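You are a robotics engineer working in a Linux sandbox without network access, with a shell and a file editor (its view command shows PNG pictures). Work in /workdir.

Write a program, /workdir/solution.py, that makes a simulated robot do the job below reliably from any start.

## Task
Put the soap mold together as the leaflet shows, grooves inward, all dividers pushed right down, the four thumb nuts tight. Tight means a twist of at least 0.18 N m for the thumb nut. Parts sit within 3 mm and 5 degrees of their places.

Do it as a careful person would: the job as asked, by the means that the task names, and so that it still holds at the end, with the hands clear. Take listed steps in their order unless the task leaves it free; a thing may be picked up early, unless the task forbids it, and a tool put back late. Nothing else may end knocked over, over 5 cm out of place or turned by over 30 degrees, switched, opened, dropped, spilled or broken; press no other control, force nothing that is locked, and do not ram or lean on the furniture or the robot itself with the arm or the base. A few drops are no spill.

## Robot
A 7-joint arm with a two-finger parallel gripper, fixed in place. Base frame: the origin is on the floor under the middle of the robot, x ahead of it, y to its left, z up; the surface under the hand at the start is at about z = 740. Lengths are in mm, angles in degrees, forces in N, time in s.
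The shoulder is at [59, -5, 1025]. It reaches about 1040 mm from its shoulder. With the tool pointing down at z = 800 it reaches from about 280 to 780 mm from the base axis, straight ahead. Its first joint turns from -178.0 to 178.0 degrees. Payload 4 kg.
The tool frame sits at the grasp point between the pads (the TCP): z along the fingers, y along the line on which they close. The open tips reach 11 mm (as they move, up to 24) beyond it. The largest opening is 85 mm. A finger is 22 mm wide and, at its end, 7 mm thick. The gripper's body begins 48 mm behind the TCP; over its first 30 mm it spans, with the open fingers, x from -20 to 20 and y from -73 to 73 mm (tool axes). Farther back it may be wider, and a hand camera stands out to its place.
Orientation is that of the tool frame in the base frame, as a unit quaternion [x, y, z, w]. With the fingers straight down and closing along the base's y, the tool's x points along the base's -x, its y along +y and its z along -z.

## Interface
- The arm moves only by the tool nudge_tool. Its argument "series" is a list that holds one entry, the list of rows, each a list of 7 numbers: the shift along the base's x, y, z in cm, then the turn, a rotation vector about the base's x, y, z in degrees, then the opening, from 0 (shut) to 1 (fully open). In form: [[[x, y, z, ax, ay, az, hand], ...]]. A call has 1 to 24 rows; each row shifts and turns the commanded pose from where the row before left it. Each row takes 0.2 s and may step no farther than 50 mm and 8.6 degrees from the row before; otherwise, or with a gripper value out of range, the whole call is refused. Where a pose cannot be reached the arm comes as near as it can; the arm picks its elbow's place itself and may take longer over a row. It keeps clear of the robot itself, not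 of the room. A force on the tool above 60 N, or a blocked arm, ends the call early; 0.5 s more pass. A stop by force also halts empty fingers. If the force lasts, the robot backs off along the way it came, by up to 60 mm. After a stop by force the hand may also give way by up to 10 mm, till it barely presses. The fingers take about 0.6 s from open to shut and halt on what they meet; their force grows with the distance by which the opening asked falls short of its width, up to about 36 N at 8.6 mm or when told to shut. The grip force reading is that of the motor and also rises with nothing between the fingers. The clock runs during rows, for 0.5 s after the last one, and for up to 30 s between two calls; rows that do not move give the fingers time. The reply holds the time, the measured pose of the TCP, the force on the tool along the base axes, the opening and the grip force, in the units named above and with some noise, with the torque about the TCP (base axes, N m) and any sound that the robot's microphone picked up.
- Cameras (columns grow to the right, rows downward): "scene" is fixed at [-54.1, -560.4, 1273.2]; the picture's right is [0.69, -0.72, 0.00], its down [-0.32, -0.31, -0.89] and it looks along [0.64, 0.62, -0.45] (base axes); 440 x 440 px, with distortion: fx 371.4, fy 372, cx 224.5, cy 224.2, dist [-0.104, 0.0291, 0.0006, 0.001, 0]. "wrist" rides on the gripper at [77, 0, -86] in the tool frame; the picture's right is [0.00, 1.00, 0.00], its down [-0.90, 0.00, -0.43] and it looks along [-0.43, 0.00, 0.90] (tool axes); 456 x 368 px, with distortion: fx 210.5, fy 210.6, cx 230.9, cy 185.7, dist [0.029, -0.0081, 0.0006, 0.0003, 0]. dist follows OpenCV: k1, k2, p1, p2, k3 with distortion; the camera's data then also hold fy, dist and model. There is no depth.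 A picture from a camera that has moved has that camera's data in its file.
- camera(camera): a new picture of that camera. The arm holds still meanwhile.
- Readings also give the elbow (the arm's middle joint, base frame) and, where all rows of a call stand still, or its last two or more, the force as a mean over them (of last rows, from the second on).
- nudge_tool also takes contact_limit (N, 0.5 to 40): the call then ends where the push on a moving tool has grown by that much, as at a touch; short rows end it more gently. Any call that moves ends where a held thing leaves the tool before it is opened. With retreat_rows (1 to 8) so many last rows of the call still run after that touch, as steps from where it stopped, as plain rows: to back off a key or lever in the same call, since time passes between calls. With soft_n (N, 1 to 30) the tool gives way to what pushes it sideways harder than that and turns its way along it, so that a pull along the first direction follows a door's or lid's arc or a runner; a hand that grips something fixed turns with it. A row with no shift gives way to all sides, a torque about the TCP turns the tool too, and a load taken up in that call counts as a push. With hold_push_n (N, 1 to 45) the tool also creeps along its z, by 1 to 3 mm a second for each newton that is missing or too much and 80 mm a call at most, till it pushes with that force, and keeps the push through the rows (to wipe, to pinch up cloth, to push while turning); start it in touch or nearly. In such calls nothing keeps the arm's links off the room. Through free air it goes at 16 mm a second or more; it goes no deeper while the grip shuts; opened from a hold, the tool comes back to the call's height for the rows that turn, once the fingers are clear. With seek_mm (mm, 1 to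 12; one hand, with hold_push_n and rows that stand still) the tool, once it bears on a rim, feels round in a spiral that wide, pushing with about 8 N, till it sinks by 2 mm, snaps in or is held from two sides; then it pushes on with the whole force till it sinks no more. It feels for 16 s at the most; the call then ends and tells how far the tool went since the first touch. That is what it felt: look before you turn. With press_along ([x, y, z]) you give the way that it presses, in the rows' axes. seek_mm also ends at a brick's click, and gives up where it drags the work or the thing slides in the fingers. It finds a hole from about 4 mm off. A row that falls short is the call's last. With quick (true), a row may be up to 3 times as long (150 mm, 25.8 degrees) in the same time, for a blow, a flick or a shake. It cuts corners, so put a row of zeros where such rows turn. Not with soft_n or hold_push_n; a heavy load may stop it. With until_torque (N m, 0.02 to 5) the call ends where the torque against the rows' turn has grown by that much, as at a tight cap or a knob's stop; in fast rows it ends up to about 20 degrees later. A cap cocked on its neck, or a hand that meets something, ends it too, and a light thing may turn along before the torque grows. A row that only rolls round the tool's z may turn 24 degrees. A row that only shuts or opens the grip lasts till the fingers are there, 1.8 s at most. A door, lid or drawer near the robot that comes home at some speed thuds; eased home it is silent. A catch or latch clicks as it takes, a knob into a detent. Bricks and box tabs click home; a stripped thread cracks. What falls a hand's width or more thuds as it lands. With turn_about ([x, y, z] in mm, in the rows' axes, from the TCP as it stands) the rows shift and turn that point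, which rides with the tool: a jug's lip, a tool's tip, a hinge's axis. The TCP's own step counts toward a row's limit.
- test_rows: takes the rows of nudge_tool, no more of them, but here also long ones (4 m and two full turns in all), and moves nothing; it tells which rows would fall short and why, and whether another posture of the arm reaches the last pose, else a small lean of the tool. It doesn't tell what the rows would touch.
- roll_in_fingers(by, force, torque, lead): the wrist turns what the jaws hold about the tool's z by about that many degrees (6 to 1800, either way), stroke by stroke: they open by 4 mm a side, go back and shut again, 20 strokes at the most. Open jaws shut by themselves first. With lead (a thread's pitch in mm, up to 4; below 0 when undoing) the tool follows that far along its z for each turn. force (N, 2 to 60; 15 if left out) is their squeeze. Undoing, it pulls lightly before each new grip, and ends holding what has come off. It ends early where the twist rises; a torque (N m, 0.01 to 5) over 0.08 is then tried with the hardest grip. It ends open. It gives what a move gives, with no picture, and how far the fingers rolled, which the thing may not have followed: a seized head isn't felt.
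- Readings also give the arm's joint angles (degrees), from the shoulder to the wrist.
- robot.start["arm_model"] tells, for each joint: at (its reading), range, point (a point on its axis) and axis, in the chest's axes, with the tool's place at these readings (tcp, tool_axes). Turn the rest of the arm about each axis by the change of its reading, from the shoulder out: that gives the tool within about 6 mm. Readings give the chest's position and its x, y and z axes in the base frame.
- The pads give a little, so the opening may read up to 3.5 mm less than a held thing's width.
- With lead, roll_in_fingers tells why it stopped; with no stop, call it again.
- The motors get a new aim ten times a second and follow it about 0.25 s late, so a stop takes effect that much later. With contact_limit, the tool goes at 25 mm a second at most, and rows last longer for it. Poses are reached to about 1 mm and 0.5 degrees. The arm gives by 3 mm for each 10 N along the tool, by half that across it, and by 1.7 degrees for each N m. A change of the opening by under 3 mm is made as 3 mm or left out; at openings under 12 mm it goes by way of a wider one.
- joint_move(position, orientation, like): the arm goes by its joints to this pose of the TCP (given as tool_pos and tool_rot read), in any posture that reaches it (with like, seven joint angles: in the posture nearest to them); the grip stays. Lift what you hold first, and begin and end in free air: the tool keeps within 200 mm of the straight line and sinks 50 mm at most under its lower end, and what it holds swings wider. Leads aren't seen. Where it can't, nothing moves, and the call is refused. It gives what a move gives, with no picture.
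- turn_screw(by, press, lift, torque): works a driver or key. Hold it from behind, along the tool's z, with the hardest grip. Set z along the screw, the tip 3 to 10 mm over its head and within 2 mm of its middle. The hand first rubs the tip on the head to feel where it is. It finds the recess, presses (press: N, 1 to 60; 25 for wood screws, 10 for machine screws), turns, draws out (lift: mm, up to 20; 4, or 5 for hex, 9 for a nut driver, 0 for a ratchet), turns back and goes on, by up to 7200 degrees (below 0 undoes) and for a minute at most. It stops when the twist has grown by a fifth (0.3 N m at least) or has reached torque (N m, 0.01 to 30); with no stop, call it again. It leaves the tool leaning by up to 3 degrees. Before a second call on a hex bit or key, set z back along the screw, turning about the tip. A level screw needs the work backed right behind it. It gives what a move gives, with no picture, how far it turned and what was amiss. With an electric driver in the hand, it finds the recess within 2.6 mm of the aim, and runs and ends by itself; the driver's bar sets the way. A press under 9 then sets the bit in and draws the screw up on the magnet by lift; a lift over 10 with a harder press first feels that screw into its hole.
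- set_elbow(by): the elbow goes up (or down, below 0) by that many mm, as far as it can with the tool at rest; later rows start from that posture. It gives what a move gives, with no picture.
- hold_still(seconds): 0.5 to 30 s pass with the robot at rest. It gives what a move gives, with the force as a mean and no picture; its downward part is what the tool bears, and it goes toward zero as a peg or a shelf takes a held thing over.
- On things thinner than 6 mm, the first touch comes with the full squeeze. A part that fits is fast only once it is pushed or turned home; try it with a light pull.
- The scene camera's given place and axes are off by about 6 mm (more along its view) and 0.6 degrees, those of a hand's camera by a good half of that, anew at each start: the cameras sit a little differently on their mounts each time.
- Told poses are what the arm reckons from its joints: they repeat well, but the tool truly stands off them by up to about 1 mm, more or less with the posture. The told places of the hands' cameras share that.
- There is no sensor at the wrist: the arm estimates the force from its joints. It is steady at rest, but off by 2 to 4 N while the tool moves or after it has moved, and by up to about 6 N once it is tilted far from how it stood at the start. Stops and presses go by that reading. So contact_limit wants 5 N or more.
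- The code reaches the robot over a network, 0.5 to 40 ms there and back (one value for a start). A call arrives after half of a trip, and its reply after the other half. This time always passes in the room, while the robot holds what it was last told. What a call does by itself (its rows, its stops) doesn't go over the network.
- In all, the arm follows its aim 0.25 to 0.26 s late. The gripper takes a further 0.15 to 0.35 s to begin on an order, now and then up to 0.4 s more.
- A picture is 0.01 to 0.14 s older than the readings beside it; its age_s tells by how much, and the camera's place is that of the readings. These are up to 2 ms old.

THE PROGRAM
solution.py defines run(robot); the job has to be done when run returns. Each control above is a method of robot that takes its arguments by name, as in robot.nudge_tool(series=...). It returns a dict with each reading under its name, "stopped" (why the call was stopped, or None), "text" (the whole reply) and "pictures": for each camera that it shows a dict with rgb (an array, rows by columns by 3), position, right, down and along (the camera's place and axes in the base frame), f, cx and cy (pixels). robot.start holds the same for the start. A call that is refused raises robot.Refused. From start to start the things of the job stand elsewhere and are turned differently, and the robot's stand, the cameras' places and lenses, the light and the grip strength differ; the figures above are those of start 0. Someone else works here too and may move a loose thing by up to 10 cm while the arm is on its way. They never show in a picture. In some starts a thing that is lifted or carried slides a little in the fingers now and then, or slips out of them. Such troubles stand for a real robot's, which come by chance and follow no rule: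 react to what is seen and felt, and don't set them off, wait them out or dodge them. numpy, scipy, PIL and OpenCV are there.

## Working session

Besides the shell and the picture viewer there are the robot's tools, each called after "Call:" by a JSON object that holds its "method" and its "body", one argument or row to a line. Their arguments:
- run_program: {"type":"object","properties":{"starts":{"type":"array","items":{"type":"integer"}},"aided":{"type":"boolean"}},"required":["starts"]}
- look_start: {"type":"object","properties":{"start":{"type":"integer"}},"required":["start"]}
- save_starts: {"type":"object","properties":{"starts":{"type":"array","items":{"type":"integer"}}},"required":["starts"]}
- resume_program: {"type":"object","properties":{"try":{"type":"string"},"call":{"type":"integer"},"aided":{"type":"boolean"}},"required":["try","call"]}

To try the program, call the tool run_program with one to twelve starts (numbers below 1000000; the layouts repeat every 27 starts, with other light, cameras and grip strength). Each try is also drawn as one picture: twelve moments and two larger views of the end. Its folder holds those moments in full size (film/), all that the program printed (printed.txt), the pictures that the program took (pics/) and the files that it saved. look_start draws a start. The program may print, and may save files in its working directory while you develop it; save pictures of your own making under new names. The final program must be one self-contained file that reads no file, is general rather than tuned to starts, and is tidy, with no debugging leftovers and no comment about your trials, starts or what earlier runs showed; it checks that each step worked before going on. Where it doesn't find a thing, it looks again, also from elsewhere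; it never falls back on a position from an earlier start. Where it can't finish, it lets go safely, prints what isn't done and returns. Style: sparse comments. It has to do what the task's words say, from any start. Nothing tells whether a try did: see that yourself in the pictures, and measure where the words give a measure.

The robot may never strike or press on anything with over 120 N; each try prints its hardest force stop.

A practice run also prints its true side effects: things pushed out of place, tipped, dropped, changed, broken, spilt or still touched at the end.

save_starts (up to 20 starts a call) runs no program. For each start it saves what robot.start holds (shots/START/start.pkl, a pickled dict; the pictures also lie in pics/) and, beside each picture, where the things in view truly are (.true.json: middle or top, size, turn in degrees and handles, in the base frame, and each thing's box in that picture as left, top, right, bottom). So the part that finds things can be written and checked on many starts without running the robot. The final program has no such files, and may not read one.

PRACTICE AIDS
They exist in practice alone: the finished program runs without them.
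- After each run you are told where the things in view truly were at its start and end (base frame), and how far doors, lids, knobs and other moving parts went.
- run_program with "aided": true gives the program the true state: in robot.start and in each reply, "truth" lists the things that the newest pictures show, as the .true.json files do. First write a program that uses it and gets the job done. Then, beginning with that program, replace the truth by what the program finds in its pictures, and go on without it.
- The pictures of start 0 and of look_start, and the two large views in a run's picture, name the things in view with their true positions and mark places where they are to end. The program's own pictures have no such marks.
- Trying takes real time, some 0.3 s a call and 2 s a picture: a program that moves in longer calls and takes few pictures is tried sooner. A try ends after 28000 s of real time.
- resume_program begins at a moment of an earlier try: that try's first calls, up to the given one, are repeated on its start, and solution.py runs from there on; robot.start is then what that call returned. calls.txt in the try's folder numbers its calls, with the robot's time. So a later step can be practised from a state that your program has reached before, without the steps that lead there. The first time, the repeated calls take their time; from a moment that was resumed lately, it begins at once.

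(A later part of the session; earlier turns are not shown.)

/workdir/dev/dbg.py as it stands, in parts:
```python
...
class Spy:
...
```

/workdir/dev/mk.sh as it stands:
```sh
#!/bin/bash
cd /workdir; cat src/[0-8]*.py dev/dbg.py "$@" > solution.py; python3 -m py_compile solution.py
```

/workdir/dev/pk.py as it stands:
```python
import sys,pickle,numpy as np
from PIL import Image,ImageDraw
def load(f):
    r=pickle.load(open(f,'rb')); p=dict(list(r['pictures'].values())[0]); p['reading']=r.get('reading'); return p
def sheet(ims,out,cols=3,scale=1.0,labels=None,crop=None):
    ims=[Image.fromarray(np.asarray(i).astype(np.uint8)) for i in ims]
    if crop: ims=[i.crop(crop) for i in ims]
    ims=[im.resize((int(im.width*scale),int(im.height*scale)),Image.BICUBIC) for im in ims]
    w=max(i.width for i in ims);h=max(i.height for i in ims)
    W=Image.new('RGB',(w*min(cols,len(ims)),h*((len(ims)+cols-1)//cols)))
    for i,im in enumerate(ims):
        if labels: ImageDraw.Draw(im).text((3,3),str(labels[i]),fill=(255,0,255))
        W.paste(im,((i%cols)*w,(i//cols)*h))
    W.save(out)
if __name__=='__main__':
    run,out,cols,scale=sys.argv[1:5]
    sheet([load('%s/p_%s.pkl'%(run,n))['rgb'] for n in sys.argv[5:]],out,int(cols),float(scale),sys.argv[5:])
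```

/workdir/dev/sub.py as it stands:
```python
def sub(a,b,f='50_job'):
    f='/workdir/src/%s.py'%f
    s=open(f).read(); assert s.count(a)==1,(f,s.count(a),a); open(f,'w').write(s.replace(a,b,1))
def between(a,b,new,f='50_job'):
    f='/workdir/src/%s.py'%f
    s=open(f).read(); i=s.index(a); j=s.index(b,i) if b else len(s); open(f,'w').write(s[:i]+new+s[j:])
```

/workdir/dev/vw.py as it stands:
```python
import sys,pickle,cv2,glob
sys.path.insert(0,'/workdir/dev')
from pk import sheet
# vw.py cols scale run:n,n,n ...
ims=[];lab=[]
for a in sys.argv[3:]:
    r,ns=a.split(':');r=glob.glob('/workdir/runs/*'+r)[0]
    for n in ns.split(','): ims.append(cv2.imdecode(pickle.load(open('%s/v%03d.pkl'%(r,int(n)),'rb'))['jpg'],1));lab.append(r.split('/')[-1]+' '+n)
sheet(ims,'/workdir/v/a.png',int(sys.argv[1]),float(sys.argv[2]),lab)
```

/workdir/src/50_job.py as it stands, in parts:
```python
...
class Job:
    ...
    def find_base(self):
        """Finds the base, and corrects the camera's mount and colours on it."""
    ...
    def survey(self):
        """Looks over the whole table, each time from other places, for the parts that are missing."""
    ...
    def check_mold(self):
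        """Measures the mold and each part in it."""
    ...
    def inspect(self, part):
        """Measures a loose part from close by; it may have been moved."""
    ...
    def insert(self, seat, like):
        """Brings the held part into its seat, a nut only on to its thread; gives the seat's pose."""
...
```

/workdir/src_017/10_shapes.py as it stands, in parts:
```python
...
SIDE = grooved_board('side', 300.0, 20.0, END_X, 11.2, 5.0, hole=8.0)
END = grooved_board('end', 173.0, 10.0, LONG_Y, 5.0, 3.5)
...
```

```bash
cd /workdir && grep DROP runs/019_*/log.txt | sed 's/runs.019_start//; s/.log.txt://; s/\.0\b//g; s/  */ /g' | cut -c1-200
```

```text
11 67 DROP side 0 [673.71 301.66 855.81] 16 [([674, 303, 771], -179, 0), ([671, 357, 771], 1, 0)]
11 148 DROP end 6 [704.84 237.64 877.67] 42 [([699, 265, 765], -179, 58), ([670, 457, 771], 1, 0)]
11 172 DROP end 10 [703.67 93.42 877.3 ] 49 [([699, 265, 765], -179, 58), ([696, 181, 789], 1, 0)]
11 195 DROP long divider 7 [707.95 -5.75 878.89] 56 [([713, -4, 769], -28, 90), ([680, -136, 771], 1, 0)]
11 217 DROP long divider 1 [ 680.62 -135.62 879.79] 63 [([713, -4, 769], -28, 90), ([678, -135, 772], 1, 3)]
11 239 DROP cross divider 2 [ 682.79 -154.83 879.05] 70 [([681, -175, 772], 1, 3), ([681, -212, 771], 1, 0), ([682, -250, 771], 1, 0)]
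11 263 DROP cross divider 9 [705.63 95.1 879.81] 77 [([681, -175, 772], 1, 3), ([697, 39, 772], 2, 93), ([682, -250, 771], 1, 0)]
11 286 DROP cross divider 7 [705.68 -17.36 878.28] 84 [([681, -175, 772], 1, 3), ([697, 39, 772], 2, 93), ([688, -83, 769], 4, 87)]
12 71 DROP side 4 [505.82 344. 879.29] 16 [([500, 383, 759], -169, 90), ([522, 444, 771], 0, 0)]
12 95 DROP side 3 [534.33 410.29 876.7 ] 23 [([500, 384, 759], -169, 90), ([523, 468, 768], 0, 62)]
12 137 DROP end 1 [523.06 499.41 879.2 ] 35 [([521, 499, 771], -180, 0), ([522, 544, 771], 0, 0)]
12 160 DROP end 0 [522.99 543.7 856.17] 42 [([521, 499, 771], -180, 0), ([523, 544, 771], 0, 0)]
12 184 DROP long divider 7 [553.12 81.36 878.82] 49 [([554, 77, 769], -28, 90), ([523, -49, 771], 0, 0)]
12 204 DROP long divider 0 [524.05 -49.53 857.52] 56 [([554, 77, 769], -28, 90), ([526, -50, 772], 0, 3)]
12 224 DROP cross divider 6 [545.25 91.17 878.76] 63 [([539, 29, 771], -1, 86), ([524, -125, 771], 0, 0), ([524, -163, 771], 0, 0)]
12 246 DROP cross divider 8 [548.81 142.87 878.42] 70 [([539, 29, 771], -1, 86), ([544, 108, 773], 0, 94), ([524, -163, 771], 0, 0)]
12 267 DROP cross divider 1 [ 524.4 -162.71 879.31] 77 [([539, 29, 771], -1, 86), ([544, 108, 773], 0, 94), ([521, -163, 771], 0, 0)]
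15 72 DROP side 0 [590.61 251.64 859.19] 16 [([592, 252, 771], 7, 0), ([624, 305, 771], 0, 0)]
15 95 DROP side 4 [645.75 248.19 879.55] 23 [([592, 252, 771], 7, 0), ([631, 306, 759], 8, 90)]
15 118 DROP end 0 [625.21 361.41 858.19] 30 [([625, 360, 771], 180, 0), ([625, 405, 771], 0, 0)]
15 142 DROP end 3 [630.6 341.47 878.01] 37 [([625, 360, 771], 180, 0), ([626, 405, 771], 0, 0)]
15 164 DROP long divider 0 [ 621.68 -149.23 857.33] 44 [([621, -150, 771], 0, 0), ([621, -188, 771], 0, 0)]
15 187 DROP long divider 7 [625.57 -78.71 879.12] 51 [([621, -151, 772], 0, 3), ([613, -86, 782], 24, 103)]
15 208 DROP cross divider 1 [ 621.58 -225.37 879.3 ] 58 [([620, -226, 771], 0, 0), ([621, -264, 771], 0, 0), ([620, -302, 771], 0, 0)]
15 229 DROP cross divider 3 [ 627.04 -201.77 878.61] 65 [([620, -226, 771], 0, 0), ([622, -276, 765], 0, 90), ([621, -301, 771], 0, 0)]
15 254 DROP cross divider 4 [ 639.77 -115. 879.75] 74 [([627, -187, 771], 0, 0), ([622, -276, 765], 0, 90), ([621, -301, 771], 0, 0)]
17 73 DROP side 1 [565.34 345.83 879.04] 16 [([566, 346, 771], 180, 0), ([565, 401, 771], 0, 0)]
17 96 DROP side 9 [638.75 235.24 879.5 ] 23 [([566, 346, 771], 180, 0), ([626, 259, 806], 45, 8)]
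17 119 DROP end 2 [568.39 436.43 878.65] 30 [([566, 456, 771], 180, 0), ([565, 501, 771], 0, 0)]
17 143 DROP end 9 [585.28 176.57 879.06] 37 [([566, 456, 771], 180, 0), ([527, 249, 772], 30, 90)]
17 164 DROP long divider 1 [564.88 -54. 879.14] 44 [([562, -54, 771], 0, 0), ([565, -92, 771], 0, 0)]
17 183 DROP long divider 0 [565.67 -92.17 857.44] 51 [([562, -54, 771], 0, 0), ([564, -92, 771], 0, 0)]
17 205 DROP cross divider 10 [600.31 146.6 879.4 ] 58 [([573, 128, 769], 11, 90), ([565, -168, 771], 0, 0), ([565, -206, 771], 0, 0)]
17 227 DROP cross divider 0 [ 565.6 -167.93 856.92] 65 [([573, 128, 769], 11, 90), ([563, -168, 771], 0, 0), ([565, -206, 771], 0, 0)]
17 247 DROP cross divider 3 [ 572.6 -143.07 879.11] 72 [([573, 128, 769], 11, 90), ([563, -168, 771], 0, 0), ([561, -207, 771], 0, 5)]
3 357 DROP long divider 4 [619.32 -25.43 878.89] 50 [([613, -34, 777], 0, 37), ([612, -105, 771], -2, 0)]
3 382 DROP long divider 7 [600.09 3.73 878.69] 57 [([612, -32, 768], -1, 35), ([575, -65, 765], -2, 90)]
3 406 DROP cross divider 2 [ 610.75 -123.24 878.93] 64 [([612, -142, 772], -2, 3), ([610, -181, 771], -2, 0), ([609, -219, 771], -2, 0)]
3 429 DROP cross divider 2 [ 610.94 -160.89 879.15] 71 [([612, -144, 771], -2, 0), ([613, -180, 771], -2, 5), ([609, -219, 771], -2, 0)]
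3 453 DROP cross divider 6 [612.53 -29.07 879.02] 78 [([612, -144, 771], -2, 0), ([613, -180, 771], -2, 5), ([601, -83, 769], 3, 90)]
51110 DROP long divider 2 [567.42 -96.47 879.11] 109 [([564, -103, 772], 0, 4), ([565, -142, 771], 0, 0)]
51133 DROP long divider 9 [559.5 4.75 878.28] 116 [([564, -105, 772], 0, 3), ([566, -24, 784], 55, 95)]
51155 DROP cross divider 7 [579.98 33.14 878.59] 123 [([585, -11, 791], -14, 101), ([565, -218, 771], 0, 0), ([565, -256, 771], 0, 0)]
51176 DROP cross divider 1 [ 565.91 -219.21 879.79] 130 [([585, -11, 791], -14, 101), ([562, -222, 780], 2, 7), ([565, -256, 771], 0, 0)]
51197 DROP cross divider 8 [584.19 15.25 879.5 ] 137 [([585, -11, 791], -14, 101), ([562, -222, 780], 2, 7), ([585, 67, 774], 9, 100)]
6 679 DROP long divider 6 [623.98 68.61 879.27] 81 [([607, 31, 798], 20, 90), ([625, -45, 771], 0, 0)]
6 703 DROP long divider 10 [584.81 122.59 879.13] 88 [([607, 31, 798], 20, 90), ([582, 131, 805], 42, 90)]
6 728 DROP cross divider 10 [595.41 192.55 877.43] 95 [([597, 226, 773], 9, 80), ([625, -121, 771], 0, 0), ([625, -159, 771], 0, 0)]
6 753 DROP cross divider 10 [597.69 228.23 878.09] 102 [([597, 227, 772], 9, 81), ([609, 230, 780], -45, 79), ([625, -159, 771], 0, 0)]
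6 776 DROP cross divider 3 [617.91 -95.4 879.56] 109 [([597, 227, 772], 9, 81), ([609, 230, 780], -45, 79), ([621, -158, 771], 0, 0)]
8 355 DROP long divider 5 [627.86 -45.84 878.21] 50 [([591, -100, 765], 10, 90), ([615, -142, 771], 0, 0)]
8 376 DROP long divider 2 [ 614.63 -132.14 879.86] 57 [([591, -100, 765], 10, 90), ([618, -143, 772], 0, 3)]
8 399 DROP cross divider 5 [623.22 -42.13 878.3 ] 64 [([630, -101, 769], -3, 90), ([615, -218, 771], 0, 0), ([615, -256, 771], 0, 0)]
8 422 DROP cross divider 4 [ 619.85 -115.43 878.89] 71 [([630, -101, 769], -3, 90), ([619, -167, 765], 0, 90), ([615, -256, 771], 0, 0)]
8 444 DROP cross divider 4 [ 620.96 -150.33 879.49] 78 [([630, -101, 769], -3, 90), ([619, -167, 765], 0, 90), ([617, -208, 785], 0, 0)]
9 73 DROP side 0 [514.74 295.94 856.71] 16 [([515, 296, 771], 180, 0), ([515, 351, 771], 0, 0)]
9 97 DROP side 8 [576.77 205.93 878.7 ] 23 [([515, 296, 771], 180, 0), ([588, 194, 807], 50, 26)]
9 120 DROP end 2 [519.52 386.5 880.22] 30 [([516, 406, 771], 180, 0), ([515, 451, 771], 0, 0)]
9 141 DROP end 3 [520.29 386.4 879.28] 37 [([516, 406, 771], 180, 0), ([513, 451, 771], 0, 0)]
9 165 DROP long divider 6 [539.72 -28.87 878.9 ] 44 [([529, -22, 769], -26, 90), ([515, -142, 771], 0, 0)]
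9 188 DROP long divider 8 [520.04 -12.73 879.32] 51 [([529, -22, 769], -26, 90), ([506, -27, 773], 47, 90)]
9 209 DROP cross divider 1 [ 515.95 -179.84 879.27] 58 [([516, -179, 772], 0, 3), ([515, -218, 771], 0, 0), ([515, -256, 771], 0, 0)]
9 230 DROP cross divider 1 [ 515.87 -217.97 878.98] 65 [([516, -180, 771], 0, 0), ([514, -218, 771], 0, 0), ([515, -256, 771], 0, 0)]
9 252 DROP cross divider 4 [ 528.36 -150.6 879.02] 72 [([516, -179, 771], 0, 5), ([514, -219, 772], 0, 2), ([507, -198, 777], 0, 54)]
```

```bash
cd /workdir && python3 dev/vw.py 4 0.8 019_start11:42,56,77,84 019_start12:23,49 019_start15:51,65 019_start3:50,57 019_start5:116,123 019_start6:81,95 019_start9:23,72
```

```text
(no output)
```

View /workdir/v/a.png

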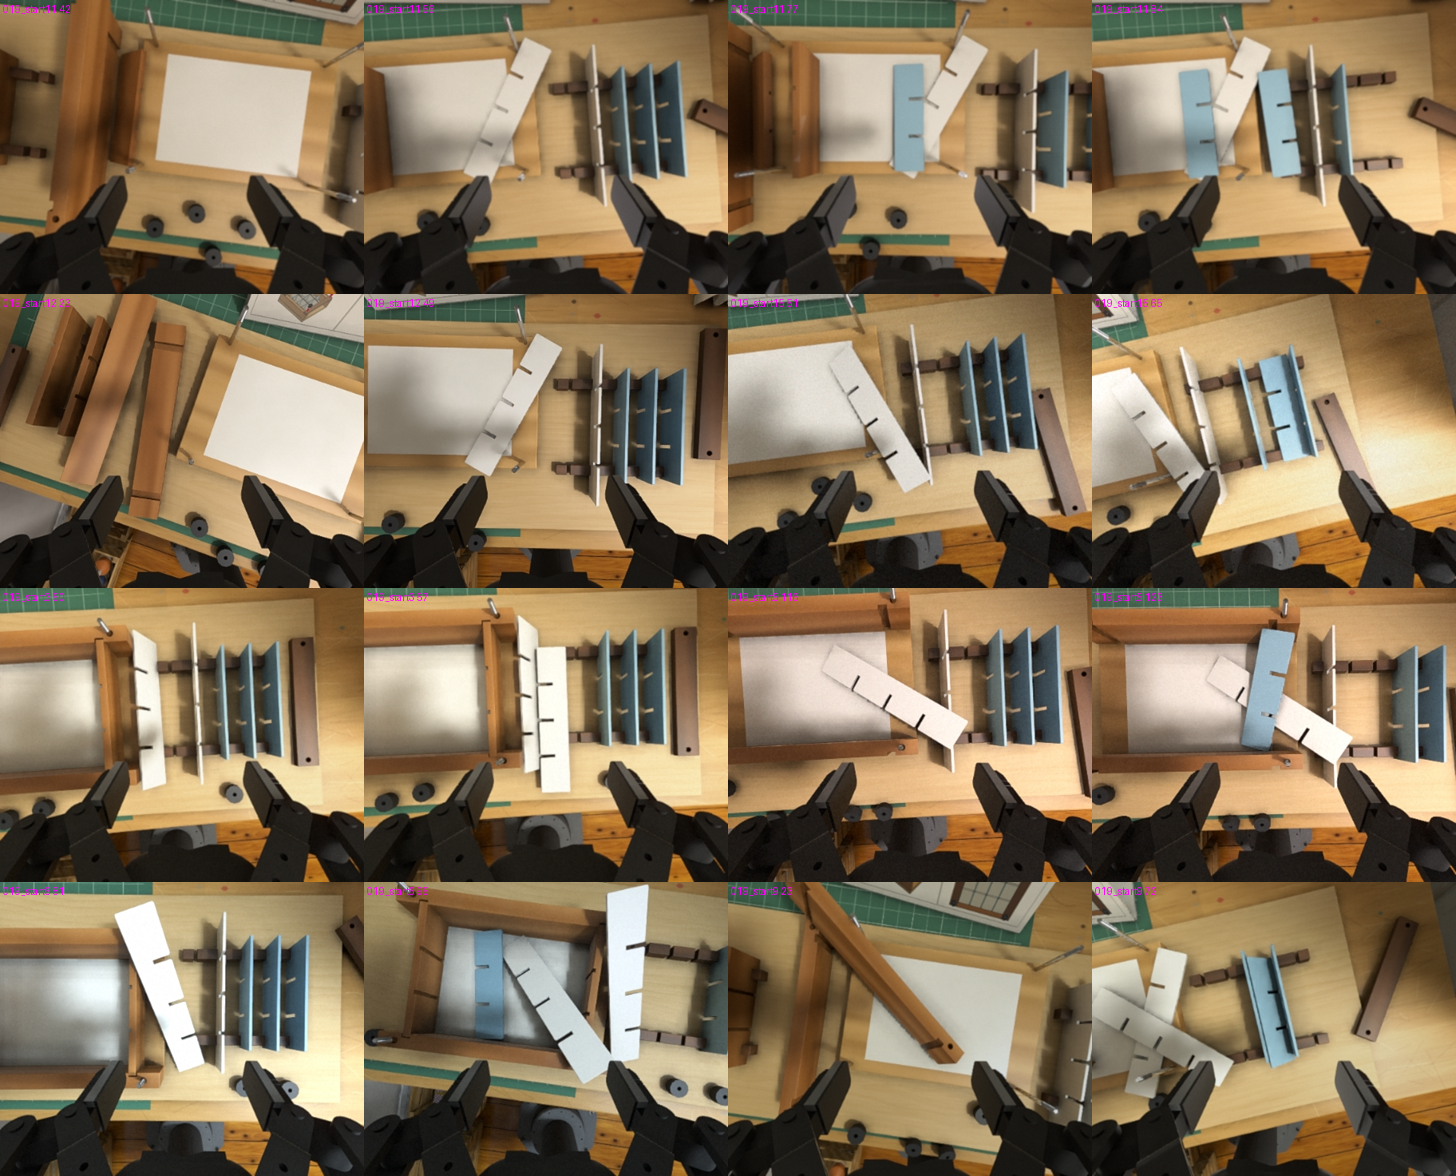

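```bash
cd /workdir && cp -r src src_019
cat > /tmp/ed1.py <<'E'
import sys; sys.path.insert(0,'/workdir/dev')
from sub import sub,between
sub("""        for offset, side, lean in (((-30, -50, 895), 100, 0), ((-100, 0, 900), 0, 30), ((-30, 50, 895), -100, 0),
                                   ((-40, 0, 885), 0, 0)):""",
"""        for offset, side, lean in (((-90, -170, 930), 0, 15), ((-30, -50, 895), 100, 0), ((-100, 0, 900), 0, 30),
                                   ((-40, 0, 885), 0, 0), ((-30, 50, 895), -100, 0), ((-90, 170, 930), 0, 15)):""")
sub("mount_error=(4, 4, 4, 0.5, 0.5, 0.5))","mount_error=(4, 4, 4, 0.4, 0.4, 0.4))")
E
python3 /tmp/ed1.py
cat > dev/e11.py <<'E'

def run(robot):
    robot=Spy(robot); job=Job(robot)
    job.find_base(); job.survey(); job.check_mold()
    for shape in (SIDE,END):
        for p in [p for p in job.loose if p.shape is shape]:
            p,views=job.inspect(p)
    job.check_mold()
    print('end')
E
dev/mk.sh dev/e11.py; cat start0/pics/*.json | head -c 1500
```

```text
{"position": [-54.1, -560.4, 1273.2], "right": [0.6943, -0.7197, 0.0], "down": [-0.3246, -0.3132, -0.8925], "along": [0.6423, 0.6196, -0.4511], "f": 371.4, "cx": 224.5, "cy": 224.2, "fy": 372.0, "dist": [-0.104, 0.0291, 0.0006, 0.001, 0], "model": "radial", "age_s": 0.045}{"position": [390.4, 137.3, 1108.0], "right": [-0.0, 1.0, -0.0008], "down": [0.902, 0.0004, 0.4319], "along": [0.4319, -0.0007, -0.902], "f": 210.5, "cx": 230.9, "cy": 185.7, "fy": 210.6, "dist": [0.029, -0.0081, 0.0006, 0.0003, 0], "model": "radial", "age_s": 0.028}
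```

Call:
{"method": "run_program", "body": {
  "starts": [5,6,4,20,2,18],
  "aided": true
}}

```text
start 5: the program ran to its end; ended at 79 s after 52 calls; force stops 0; side effects: none; picture: runs/020_start5/film.png
truly, at the start (base frame, mm): mold base middle [600.0, 96.0, 793.0], turned -90.0 degrees; grooved side middle [565.0, 296.0, 771.0], turned 180.0 degrees; mold end middle [565.0, 406.0, 771.0], turned 180.0 degrees; long divider middle [565.0, -104.0, 771.0], turned 0.0 degrees; clamp batten middle [587.0, 569.0, 750.0], turned 80.0 degrees; grooved side middle [642.0, 348.0, 771.0], turned 5.0 degrees; mold end middle [565.0, 451.0, 771.0], turned 0.0 degrees; long divider middle [565.0, -142.0, 771.0], turned 0.0 degrees; clamp batten middle [496.0, -333.0, 754.0], turned -84.0 degrees; cross divider middle [565.0, -180.0, 771.0], turned 0.0 degrees; cross divider middle [565.0, -218.0, 771.0], turned 0.0 degrees; cross divider middle [565.0, -256.0, 771.0], turned 0.0 degrees; thumb nut middle [438.0, 250.0, 756.0], turned -143.0 degrees; thumb nut middle [379.0, 178.0, 747.0], turned -30.0 degrees; thumb nut middle [386.0, 52.0, 752.0], turned -116.0 degrees; thumb nut middle [385.0, 1.0, 750.0], turned 166.0 degrees
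truly, at the end (base frame, mm): mold base middle [600.0, 96.0, 793.0], turned -90.0 degrees; grooved side middle [565.0, 296.0, 771.0], turned 180.0 degrees; mold end middle [565.0, 406.0, 771.0], turned 180.0 degrees; long divider middle [565.0, -104.0, 771.0], turned 0.0 degrees; clamp batten middle [587.0, 569.0, 750.0], turned 80.0 degrees; grooved side middle [642.0, 348.0, 771.0], turned 5.0 degrees; mold end middle [565.0, 451.0, 771.0], turned 0.0 degrees; long divider middle [565.0, -142.0, 771.0], turned 0.0 degrees; clamp batten middle [496.0, -333.0, 754.0], turned -84.0 degrees; cross divider middle [565.0, -180.0, 771.0], turned 0.0 degrees; cross divider middle [565.0, -218.0, 771.0], turned 0.0 degrees; cross divider middle [565.0, -256.0, 771.0], turned 0.0 degrees; thumb nut middle [438.0, 250.0, 756.0], turned -143.0 degrees; thumb nut middle [379.0, 178.0, 747.0], turned -30.0 degrees; thumb nut middle [386.0, 52.0, 752.0], turned -116.0 degrees; thumb nut middle [385.0, 1.0, 750.0], turned 166.0 degrees
end

start 6: the program ran to its end; ended at 78 s after 54 calls; force stops 0; side effects: none; picture: runs/020_start6/film.png
truly, at the start (base frame, mm): mold base middle [659.0, 193.0, 793.0], turned -90.0 degrees; grooved side middle [623.0, 393.0, 771.0], turned -180.0 degrees; mold end middle [623.0, 503.0, 771.0], turned -180.0 degrees; long divider middle [624.0, -7.0, 771.0], turned 0.0 degrees; clamp batten middle [534.0, 643.0, 753.0], turned 115.0 degrees; grooved side middle [623.0, 448.0, 771.0], turned 0.0 degrees; mold end middle [623.0, 548.0, 771.0], turned 0.0 degrees; long divider middle [624.0, -45.0, 771.0], turned 0.0 degrees; clamp batten middle [664.0, -306.0, 750.0], turned 127.0 degrees; cross divider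 middle [624.0, -83.0, 771.0], turned 0.0 degrees; cross divider middle [624.0, -121.0, 771.0], turned 0.0 degrees; cross divider middle [624.0, -159.0, 771.0], turned 0.0 degrees; thumb nut middle [466.0, 259.0, 756.0], turned 75.0 degrees; thumb nut middle [481.0, 202.0, 756.0], turned -17.0 degrees; thumb nut middle [465.0, 139.0, 756.0], turned -105.0 degrees; thumb nut middle [525.0, 118.0, 756.0], turned 180.0 degrees
truly, at the end (base frame, mm): mold base middle [659.0, 193.0, 793.0], turned -90.0 degrees; grooved side middle [623.0, 393.0, 771.0], turned -180.0 degrees; mold end middle [623.0, 503.0, 771.0], turned -180.0 degrees; long divider middle [624.0, -7.0, 771.0], turned 0.0 degrees; clamp batten middle [534.0, 643.0, 753.0], turned 115.0 degrees; grooved side middle [623.0, 448.0, 771.0], turned 0.0 degrees; mold end middle [623.0, 548.0, 771.0], turned 0.0 degrees; long divider middle [624.0, -45.0, 771.0], turned 0.0 degrees; clamp batten middle [664.0, -306.0, 750.0], turned 127.0 degrees; cross divider middle [624.0, -83.0, 771.0], turned 0.0 degrees; cross divider middle [624.0, -121.0, 771.0], turned 0.0 degrees; cross divider middle [624.0, -159.0, 771.0], turned 0.0 degrees; thumb nut middle [466.0, 259.0, 756.0], turned 75.0 degrees; thumb nut middle [481.0, 202.0, 756.0], turned -17.0 degrees; thumb nut middle [465.0, 139.0, 756.0], turned -105.0 degrees; thumb nut middle [525.0, 118.0, 756.0], turned 180.0 degrees
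end

start 4: the program ran to its end; ended at 85 s after 52 calls; force stops 0; side effects: none; picture: runs/020_start4/film.png
truly, at the start (base frame, mm): mold base middle [551.0, 180.0, 793.0], turned 95.0 degrees; grooved side middle [515.0, 396.0, 771.0], turned -180.0 degrees; mold end middle [515.0, 506.0, 771.0], turned -180.0 degrees; long divider middle [515.0, -4.0, 771.0], turned 0.0 degrees; clamp batten middle [505.0, 666.0, 745.0], turned 89.0 degrees; grooved side middle [515.0, 451.0, 771.0], turned 0.0 degrees; mold end middle [515.0, 551.0, 771.0], turned 0.0 degrees; long divider middle [515.0, -42.0, 771.0], turned 0.0 degrees; clamp batten middle [549.0, -284.0, 745.0], turned 87.0 degrees; cross divider middle [515.0, -80.0, 771.0], turned 0.0 degrees; cross divider middle [515.0, -118.0, 771.0], turned 0.0 degrees; cross divider middle [515.0, -156.0, 771.0], turned 0.0 degrees; thumb nut middle [401.0, 331.0, 756.0], turned 29.0 degrees; thumb nut middle [390.0, 231.0, 756.0], turned -90.0 degrees; thumb nut middle [338.0, 161.0, 752.0], turned 173.0 degrees; thumb nut middle [374.0, 111.0, 756.0], turned 88.0 degrees
truly, at the end (base frame, mm): mold base middle [551.0, 180.0, 793.0], turned 95.0 degrees; grooved side middle [515.0, 396.0, 771.0], turned -180.0 degrees; mold end middle [515.0, 506.0, 771.0], turned -180.0 degrees; long divider middle [515.0, -4.0, 771.0], turned 0.0 degrees; clamp batten middle [505.0, 666.0, 745.0], turned 89.0 degrees; grooved side middle [515.0, 451.0, 771.0], turned 0.0 degrees; mold end middle [515.0, 551.0, 771.0], turned 0.0 degrees; long divider middle [515.0, -42.0, 771.0], turned 0.0 degrees; clamp batten middle [549.0, -284.0, 745.0], turned 87.0 degrees; cross divider middle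 [515.0, -80.0, 771.0], turned 0.0 degrees; cross divider middle [515.0, -118.0, 771.0], turned 0.0 degrees; cross divider middle [515.0, -156.0, 771.0], turned 0.0 degrees; thumb nut middle [401.0, 331.0, 756.0], turned 29.0 degrees; thumb nut middle [390.0, 231.0, 756.0], turned -90.0 degrees; thumb nut middle [338.0, 161.0, 752.0], turned 173.0 degrees; thumb nut middle [374.0, 111.0, 756.0], turned 88.0 degrees
end

start 20: the program ran to its end; ended at 79 s after 54 calls; force stops 0; side effects: none; picture: runs/020_start20/film.png
truly, at the start (base frame, mm): mold base middle [700.0, 146.0, 793.0], turned -90.0 degrees; grooved side middle [665.0, 346.0, 771.0], turned 180.0 degrees; mold end middle [665.0, 456.0, 771.0], turned 180.0 degrees; long divider middle [665.0, -54.0, 771.0], turned 0.0 degrees; clamp batten middle [724.0, 619.0, 752.0], turned 147.0 degrees; grooved side middle [665.0, 401.0, 771.0], turned 0.0 degrees; mold end middle [665.0, 501.0, 771.0], turned 0.0 degrees; long divider middle [665.0, -92.0, 771.0], turned 0.0 degrees; clamp batten middle [608.0, -322.0, 752.0], turned 148.0 degrees; cross divider middle [665.0, -130.0, 771.0], turned 0.0 degrees; cross divider middle [665.0, -168.0, 771.0], turned 0.0 degrees; cross divider middle [665.0, -206.0, 771.0], turned 0.0 degrees; thumb nut middle [540.0, 251.0, 756.0], turned -90.0 degrees; thumb nut middle [524.0, 207.0, 756.0], turned 106.0 degrees; thumb nut middle [483.0, 152.0, 749.0], turned -12.0 degrees; thumb nut middle [498.0, 76.0, 756.0], turned -153.0 degrees
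truly, at the end (base frame, mm): mold base middle [700.0, 146.0, 793.0], turned -90.0 degrees; grooved side middle [665.0, 346.0, 771.0], turned 180.0 degrees; mold end middle [665.0, 456.0, 771.0], turned 180.0 degrees; long divider middle [665.0, -54.0, 771.0], turned 0.0 degrees; clamp batten middle [724.0, 619.0, 752.0], turned 147.0 degrees; grooved side middle [665.0, 401.0, 771.0], turned 0.0 degrees; mold end middle [665.0, 501.0, 771.0], turned 0.0 degrees; long divider middle [665.0, -92.0, 771.0], turned 0.0 degrees; clamp batten middle [608.0, -322.0, 752.0], turned 148.0 degrees; cross divider middle [665.0, -130.0, 771.0], turned 0.0 degrees; cross divider middle [665.0, -168.0, 771.0], turned 0.0 degrees; cross divider middle [665.0, -206.0, 771.0], turned 0.0 degrees; thumb nut middle [540.0, 251.0, 756.0], turned -90.0 degrees; thumb nut middle [524.0, 207.0, 756.0], turned 106.0 degrees; thumb nut middle [483.0, 152.0, 749.0], turned -12.0 degrees; thumb nut middle [498.0, 76.0, 756.0], turned -153.0 degrees
end

start 2: the program ran to its end; ended at 81 s after 52 calls; force stops 0; side effects: none; picture: runs/020_start2/film.png
truly, at the start (base frame, mm): mold base middle [696.0, 92.0, 793.0], turned 91.0 degrees; grooved side middle [624.0, 299.0, 771.0], turned 180.0 degrees; mold end middle [625.0, 409.0, 771.0], turned 180.0 degrees; long divider middle [621.0, -101.0, 771.0], turned 0.0 degrees; clamp batten middle [695.0, 522.0, 754.0], turned -84.0 degrees; grooved side middle [624.0, 354.0, 771.0], turned 0.0 degrees; mold end middle [625.0, 454.0, 771.0], turned 0.0 degrees; long divider middle [621.0, -139.0, 771.0], turned 0.0 degrees; clamp batten middle [689.0, -306.0, 754.0], turned -93.0 degrees; cross divider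 middle [621.0, -177.0, 771.0], turned 0.0 degrees; cross divider middle [621.0, -215.0, 771.0], turned 0.0 degrees; cross divider middle [620.0, -253.0, 771.0], turned 0.0 degrees; thumb nut middle [481.0, 246.0, 756.0], turned -127.0 degrees; thumb nut middle [471.0, 140.0, 756.0], turned -63.0 degrees; thumb nut middle [437.0, 84.0, 747.0], turned 28.0 degrees; thumb nut middle [497.0, -5.0, 756.0], turned -90.0 degrees
truly, at the end (base frame, mm): mold base middle [696.0, 92.0, 793.0], turned 91.0 degrees; grooved side middle [624.0, 299.0, 771.0], turned 180.0 degrees; mold end middle [625.0, 409.0, 771.0], turned 180.0 degrees; long divider middle [621.0, -101.0, 771.0], turned 0.0 degrees; grooved side middle [624.0, 354.0, 771.0], turned 0.0 degrees; mold end middle [625.0, 454.0, 771.0], turned 0.0 degrees; long divider middle [621.0, -139.0, 771.0], turned 0.0 degrees; clamp batten middle [689.0, -306.0, 754.0], turned -93.0 degrees; cross divider middle [621.0, -177.0, 771.0], turned 0.0 degrees; cross divider middle [621.0, -215.0, 771.0], turned 0.0 degrees; cross divider middle [620.0, -253.0, 771.0], turned 0.0 degrees; thumb nut middle [481.0, 246.0, 756.0], turned -127.0 degrees; thumb nut middle [471.0, 140.0, 756.0], turned -63.0 degrees; thumb nut middle [437.0, 84.0, 747.0], turned 28.0 degrees; thumb nut middle [497.0, -5.0, 756.0], turned -90.0 degrees; mold board middle [623.0, 99.0, 751.0], turned -90.0 degrees
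end

start 18: the program ran to its end; ended at 79 s after 52 calls; force stops 0; side effects: none; picture: runs/020_start18/film.png
truly, at the start (base frame, mm): mold base middle [618.0, 122.0, 793.0], turned 89.0 degrees; grooved side middle [565.0, 346.0, 771.0], turned 180.0 degrees; mold end middle [565.0, 456.0, 771.0], turned 180.0 degrees; long divider middle [565.0, -54.0, 771.0], turned 0.0 degrees; grooved side middle [565.0, 401.0, 771.0], turned 0.0 degrees; mold end middle [565.0, 501.0, 771.0], turned 0.0 degrees; long divider middle [565.0, -92.0, 771.0], turned 0.0 degrees; clamp batten middle [568.0, -327.0, 751.0], turned -53.0 degrees; cross divider middle [565.0, -130.0, 771.0], turned 0.0 degrees; cross divider middle [565.0, -168.0, 771.0], turned 0.0 degrees; cross divider middle [565.0, -206.0, 771.0], turned 0.0 degrees; thumb nut middle [385.0, 203.0, 750.0], turned -152.0 degrees; thumb nut middle [409.0, 154.0, 756.0], turned -177.0 degrees; thumb nut middle [424.0, 87.0, 756.0], turned -143.0 degrees; thumb nut middle [432.0, 30.0, 756.0], turned 110.0 degrees; mold board middle [565.0, 146.0, 751.0], turned -90.0 degrees
truly, at the end (base frame, mm): mold base middle [618.0, 122.0, 793.0], turned 89.0 degrees; grooved side middle [565.0, 346.0, 771.0], turned 180.0 degrees; mold end middle [565.0, 456.0, 771.0], turned 180.0 degrees; long divider middle [565.0, -54.0, 771.0], turned 0.0 degrees; grooved side middle [565.0, 401.0, 771.0], turned 0.0 degrees; mold end middle [565.0, 501.0, 771.0], turned 0.0 degrees; long divider middle [565.0, -92.0, 771.0], turned 0.0 degrees; clamp batten middle [568.0, -327.0, 751.0], turned -53.0 degrees; cross divider middle [565.0, -130.0, 771.0], turned 0.0 degrees; cross divider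 middle [565.0, -168.0, 771.0], turned 0.0 degrees; cross divider middle [565.0, -206.0, 771.0], turned 0.0 degrees; thumb nut middle [385.0, 203.0, 750.0], turned -152.0 degrees; thumb nut middle [409.0, 154.0, 756.0], turned -177.0 degrees; thumb nut middle [424.0, 87.0, 756.0], turned -143.0 degrees; thumb nut middle [432.0, 30.0, 756.0], turned 110.0 degrees; mold board middle [565.0, 146.0, 751.0], turned -90.0 degrees
truly, parts that move: stock room door lever turns from 0 (shut) to 40 (open) degrees: -0 at the start, -0 to -0 on the way, -0 at the end
end
```

```bash
cd /workdir && for s in 5 6 4 20 2 18; do echo "--- $s"; grep -E "^ *[0-9]+ base|   base|level|track" runs/020_start$s/log.txt | sed 's/  */ /g' | cut -c1-150; done; grep -hE "^ *[0-9]+ base" runs/01[79]_start{5,6,4,20,2,18}/log.txt 2>/dev/null| sed 's/  */ /g'
```

```text
--- 5
 27 base base [600.3 95.8 749. ] yaw -89.84 rp [-0. -0.] sup 0.71/2097 | true d [ 0.4 -0.2 0. ] yaw -90 tilt 0 mount [-1.63 1.5 -2.58 -0.06 0.08 -0.24
 59 track mold [600.3 95.8 749. ] yaw -89.80 rp [-0. -0.] sup 0.76/698 | true d [ 0.3 -0.2 -0. ] yaw -90 tilt 0 moved [-0.04 -0.09 -0.07 -0.03 -0.01 0
 59 base base [600.1 95.8 749. ] yaw -89.83 rp [-0. -0.] sup 0.68/697 | true d [ 0.1 -0.2 -0. ] yaw -90 tilt 0
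 63 level side [641.5 347.9 748.8] yaw 5.18 rp [0. 0.] sup 0.91/363 | true d [-0.5 -0.1 0.3] yaw 5 tilt 0 0.3
 67 level side [565.1 296.2 749.1] yaw -179.97 rp [-0. 0.] sup 0.87/321 | true d [0.1 0.2 0.6] yaw 180 tilt 0 0.3
 70 level end [564.5 405.6 749. ] yaw -179.73 rp [-0. 0.] sup 0.94/334 | true d [-0.5 -0.4 0.5] yaw 180 tilt 0 0.3
 74 level end [564.8 450.6 748.9] yaw 0.18 rp [ 0. -0.] sup 0.89/320 | true d [-0.2 -0.4 0.4] yaw 0 tilt 0 0.3
 78 track mold [599.1 95.7 749. ] yaw -89.89 rp [-0. -0.] sup 0.70/698 | true d [-0.9 -0.3 -0. ] yaw -90 tilt 0 moved [ 0.13 -1.03 -0.02 -0.01 -0.02 -
 78 base base [599.1 95.7 749. ] yaw -89.90 rp [-0. -0.] sup 0.68/697 | true d [-0.9 -0.3 0. ] yaw -90 tilt 0
--- 6
 27 base base [659.3 193.5 749. ] yaw -89.79 rp [ 0. -0.] sup 0.74/2083 | true d [0.3 0.6 0. ] yaw -90 tilt 0 mount [ 0.71 0.04 -3.44 0.17 -0.09 -0.33
 56 track mold [659.1 192.8 749. ] yaw -89.77 rp [-0. -0.] sup 0.66/711 | true d [ 0.1 -0.2 -0. ] yaw -90 tilt 0 moved [ 0.71 -0.19 -0.01 -0.02 -0.03 
 56 base base [659.1 192.8 749. ] yaw -89.77 rp [-0. -0.] sup 0.65/713 | true d [ 0.1 -0.2 0. ] yaw -90 tilt 0
 61 level side [623.8 393.2 748.7] yaw -179.87 rp [-0. -0.] sup 0.88/324 | true d [0.8 0.2 0.2] yaw -180 tilt 0 0.3
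 64 level side [622.8 448.6 749. ] yaw 0.28 rp [0. 0.] sup 0.94/282 | true d [-0.2 0.6 0.5] yaw 0 tilt 0 0.3
 68 level end [622.8 502.4 748.5] yaw -179.86 rp [-0. -0.] sup 0.81/321 | true d [-0.2 -0.6 0. ] yaw -180 tilt 0 0.3
 73 level end [623. 547.8 748.9] yaw 0.30 rp [0.1 0. ] sup 0.84/305 | true d [-0. -0.2 0.4] yaw 0 tilt 0 0.3
 78 track mold [658.3 192.7 749. ] yaw -89.75 rp [-0. -0.] sup 0.67/710 | true d [-0.7 -0.3 0. ] yaw -90 tilt 0 moved [ 0.16 -0.8 0.04 -0.03 -0.03 0.0
 78 base base [658.3 192.7 749. ] yaw -89.76 rp [-0. -0.] sup 0.64/712 | true d [-0.7 -0.3 0. ] yaw -90 tilt 0
--- 4
 26 base base [551.2 180.1 749. ] yaw -85.37 rp [ 0. -0.] sup 0.73/2150 | true d [ 0.2 0.1 -0. ] yaw 95 tilt 0 mount [ -2.81 -0.27 -10.6 0.21 0.37 0.0
 59 track mold [550.9 180.3 749. ] yaw -85.32 rp [0. 0.] sup 0.70/699 | true d [-0.1 0.3 -0. ] yaw 95 tilt 0 moved [-0.23 -0.26 0.02 0. 0.01 0.05]
 59 base base [550.9 180.2 749. ] yaw -85.33 rp [0. 0.] sup 0.69/701 | true d [-0.1 0.2 -0. ] yaw 95 tilt 0
 65 level side [515. 396.7 748.9] yaw 179.95 rp [-0. 0.] sup 0.79/305 | true d [0. 0.7 0.4] yaw -180 tilt 0 0.3
 70 level side [514.8 451.2 749. ] yaw 0.03 rp [ 0. -0.] sup 0.92/264 | true d [-0.2 0.2 0.5] yaw 0 tilt 0 0.3
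 75 level end [514.7 551.5 749. ] yaw 0.09 rp [ 0. -0.] sup 0.86/239 | true d [-0.3 0.5 0.5] yaw 0 tilt 0 0.3
 80 level end [514.6 506.6 749.1] yaw -179.82 rp [-0. -0.] sup 0.86/262 | true d [-0.4 0.6 0.6] yaw -180 tilt 0 0.3
 84 track mold [551.2 180. 749. ] yaw -85.38 rp [-0. 0.] sup 0.69/703 | true d [ 0.2 0. -0. ] yaw 95 tilt 0 moved [ 0.26 0.27 -0.04 -0.02 0.01 -0.04]
 84 base base [551.2 180. 749. ] yaw -85.39 rp [-0. 0.] sup 0.68/705 | true d [ 0.2 -0. -0. ] yaw 95 tilt 0
--- 20
 26 base base [701.7 145.6 749.1] yaw -90.07 rp [-0. 0.] sup 0.75/2061 | true d [ 1.7 -0.4 0.1] yaw -90 tilt 0 mount [ 3.28 -0.98 1.06 -0.25 -0.29 -0.
 58 track mold [701.5 145.2 749.1] yaw -90.03 rp [ 0. -0.] sup 0.76/712 | true d [ 1.5 -0.8 0.1] yaw -90 tilt 0 moved [ 0.47 -0.21 -0.01 0.01 -0.02 0.
 58 base base [701.5 145.2 749. ] yaw -90.03 rp [ 0. -0.] sup 0.74/711 | true d [ 1.5 -0.8 0. ] yaw -90 tilt 0
 63 level side [666.7 345.8 749. ] yaw 179.87 rp [-0. 0.] sup 0.91/333 | true d [ 1.7 -0.2 0.5] yaw 180 tilt 0 0.3
 66 level side [666.7 400.7 749. ] yaw 0.00 rp [ 0.1 -0. ] sup 0.96/285 | true d [ 1.7 -0.3 0.5] yaw 0 tilt 0 0.3
 71 level end [666.4 500.9 749.3] yaw -0.07 rp [0. 0.] sup 0.92/316 | true d [ 1.4 -0.1 0.8] yaw 0 tilt 0 0.3
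 74 level end [666.7 455.9 748.9] yaw 179.95 rp [-0. -0.] sup 0.92/333 | true d [ 1.7 -0.1 0.4] yaw 180 tilt 0 0.3
 79 track mold [701.4 145.5 749. ] yaw -89.92 rp [-0. 0.] sup 0.74/711 | true d [ 1.4 -0.5 0. ] yaw -90 tilt 0 moved [-0.26 -0.13 0.02 -0.03 0.02 0.11
 79 base base [701.4 145.5 749. ] yaw -89.93 rp [-0. 0.] sup 0.68/710 | true d [ 1.4 -0.5 -0. ] yaw -90 tilt 0
--- 2
 28 base base [696.4 91.3 749. ] yaw -88.90 rp [-0.1 0. ] sup 0.79/2062 | true d [ 0.5 -0.7 -0. ] yaw 91 tilt 0 mount [ 1.37 2.41 -4.39 -0.36 0.43 -0.
 60 track mold [696.5 91.2 749. ] yaw -88.83 rp [-0. 0.] sup 0.76/696 | true d [ 0.5 -0.8 0. ] yaw 91 tilt 0 moved [ 0.09 0.03 0.05 -0.02 0.05 0.07]
 60 base base [696.6 91.2 749. ] yaw -88.80 rp [-0. 0.] sup 0.76/696 | true d [ 0.6 -0.8 -0. ] yaw 91 tilt 0
 64 level side [625.3 299.2 749.1] yaw 179.43 rp [-0. 0.] sup 0.89/414 | true d [1.3 0.2 0.6] yaw 180 tilt 0 0.3
 68 level side [625.3 354.4 749.2] yaw -0.55 rp [ 0. -0.] sup 0.93/276 | true d [1.3 0.3 0.7] yaw 0 tilt 0 0.3
 72 level end [625.7 454.2 749.3] yaw -0.53 rp [ 0. -0.] sup 0.91/318 | true d [0.7 0.2 0.8] yaw 0 tilt 0 0.3
 76 level end [625.7 409.3 749.3] yaw 179.43 rp [-0. -0.] sup 0.90/330 | true d [0.7 0.3 0.8] yaw 180 tilt 0 0.3
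 80 track mold [695.9 91.2 749. ] yaw -88.92 rp [-0. 0.] sup 0.76/696 | true d [-0.1 -0.8 0. ] yaw 91 tilt 0 moved [-0.04 -0.74 0.04 -0.04 0.04 -0.12]
 80 base base [695.7 91.2 749. ] yaw -88.97 rp [-0. 0.] sup 0.69/695 | true d [-0.3 -0.8 0. ] yaw 91 tilt 0
--- 18
 26 base base [619. 122.4 748.9] yaw -91.71 rp [0. 0.1] sup 0.75/2115 | true d [ 0.9 0.4 -0.1] yaw 89 tilt 0 mount [ 1.03 -0.44 -4.26 -0.68 -0.36 -0.3
 58 track mold [618.6 121.9 748.8] yaw -91.80 rp [-0. 0.] sup 0.80/707 | true d [ 0.6 -0.1 -0.2] yaw 89 tilt 0 moved [ 0.53 -0.39 -0.11 -0. 0.01 -0.09
 58 base base [618.6 121.9 749. ] yaw -91.80 rp [-0. 0.] sup 0.80/706 | true d [ 0.6 -0.1 -0. ] yaw 89 tilt 0
 63 level side [565.7 346.5 748.8] yaw 179.61 rp [-0. -0.] sup 0.85/322 | true d [0.7 0.5 0.3] yaw 180 tilt 0 0.3
 67 level side [565.3 401. 748.4] yaw -0.31 rp [0.1 0. ] sup 0.97/279 | true d [ 0.4 -0. -0.1] yaw 0 tilt 0 0.3
 71 level end [565.7 501.4 748.9] yaw -0.29 rp [0. 0.] sup 0.86/235 | true d [0.7 0.4 0.4] yaw 0 tilt 0 0.3
 74 level end [565.8 456.3 748.8] yaw 179.67 rp [-0.1 -0. ] sup 0.92/315 | true d [0.8 0.3 0.3] yaw 180 tilt 0 0.3
 79 track mold [618.6 122.9 748.9] yaw -91.65 rp [0. 0.] sup 0.83/713 | true d [ 0.6 0.9 -0.1] yaw 89 tilt 0 moved [-0.98 -0.05 -0.08 0.01 0.03 0.15]
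 79 base base [618.6 122.8 749. ] yaw -91.65 rp [0. 0.] sup 0.83/711 | true d [ 0.6 0.8 -0. ] yaw 89 tilt 0
 24 base base [600.2 96.4 749.1] yaw -88.80 rp [-0. 0.1] sup 0.71/1599 | true d [0.2 0.4 0.1] yaw -90 tilt 0 mount [-0.62 0.85 -2.85 -0.23 -0.01 -1.21]
 24 base base [659.3 193.4 749. ] yaw -90.35 rp [-0.1 -0.1] sup 0.74/1573 | true d [ 0.3 0.5 -0. ] yaw -90 tilt 0 mount [ 1.04 -0.56 -3.48 0.05 -0.35 0.23]
 24 base base [551.1 180. 748.9] yaw -85.69 rp [ 0. -0.] sup 0.74/1617 | true d [ 0.1 0. -0.1] yaw 95 tilt 0 mount [ -1.55 -0.41 -10.25 0.14 0.14 0.33]
 24 base base [551.1 179.9 749. ] yaw -85.66 rp [ 0. -0.] sup 0.75/1615 | true d [ 0. -0.1 -0. ] yaw 95 tilt 0 mount [ -1.23 -0.25 -10.23 0.16 0.09 0.24]
 23 base base [701.7 145.6 749.1] yaw -89.98 rp [ 0. -0.1] sup 0.77/1560 | true d [ 1.7 -0.4 0.1] yaw -90 tilt 0 mount [ 1.98 -1.29 0.98 -0.3 -0.04 -0.02]
 25 base base [696.6 91.3 749. ] yaw -88.80 rp [-0. 0.] sup 0.80/1546 | true d [ 0.6 -0.7 -0. ] yaw 91 tilt 0 mount [ 1.77 1.98 -4.34 -0.4 0.37 -0.15]
 23 base base [618.9 122.3 748.9] yaw -91.84 rp [0. 0.] sup 0.78/1596 | true d [ 0.9 0.2 -0.1] yaw 89 tilt 0 mount [-0.02 -0.47 -4.51 -0.67 -0.24 -0.11]
```

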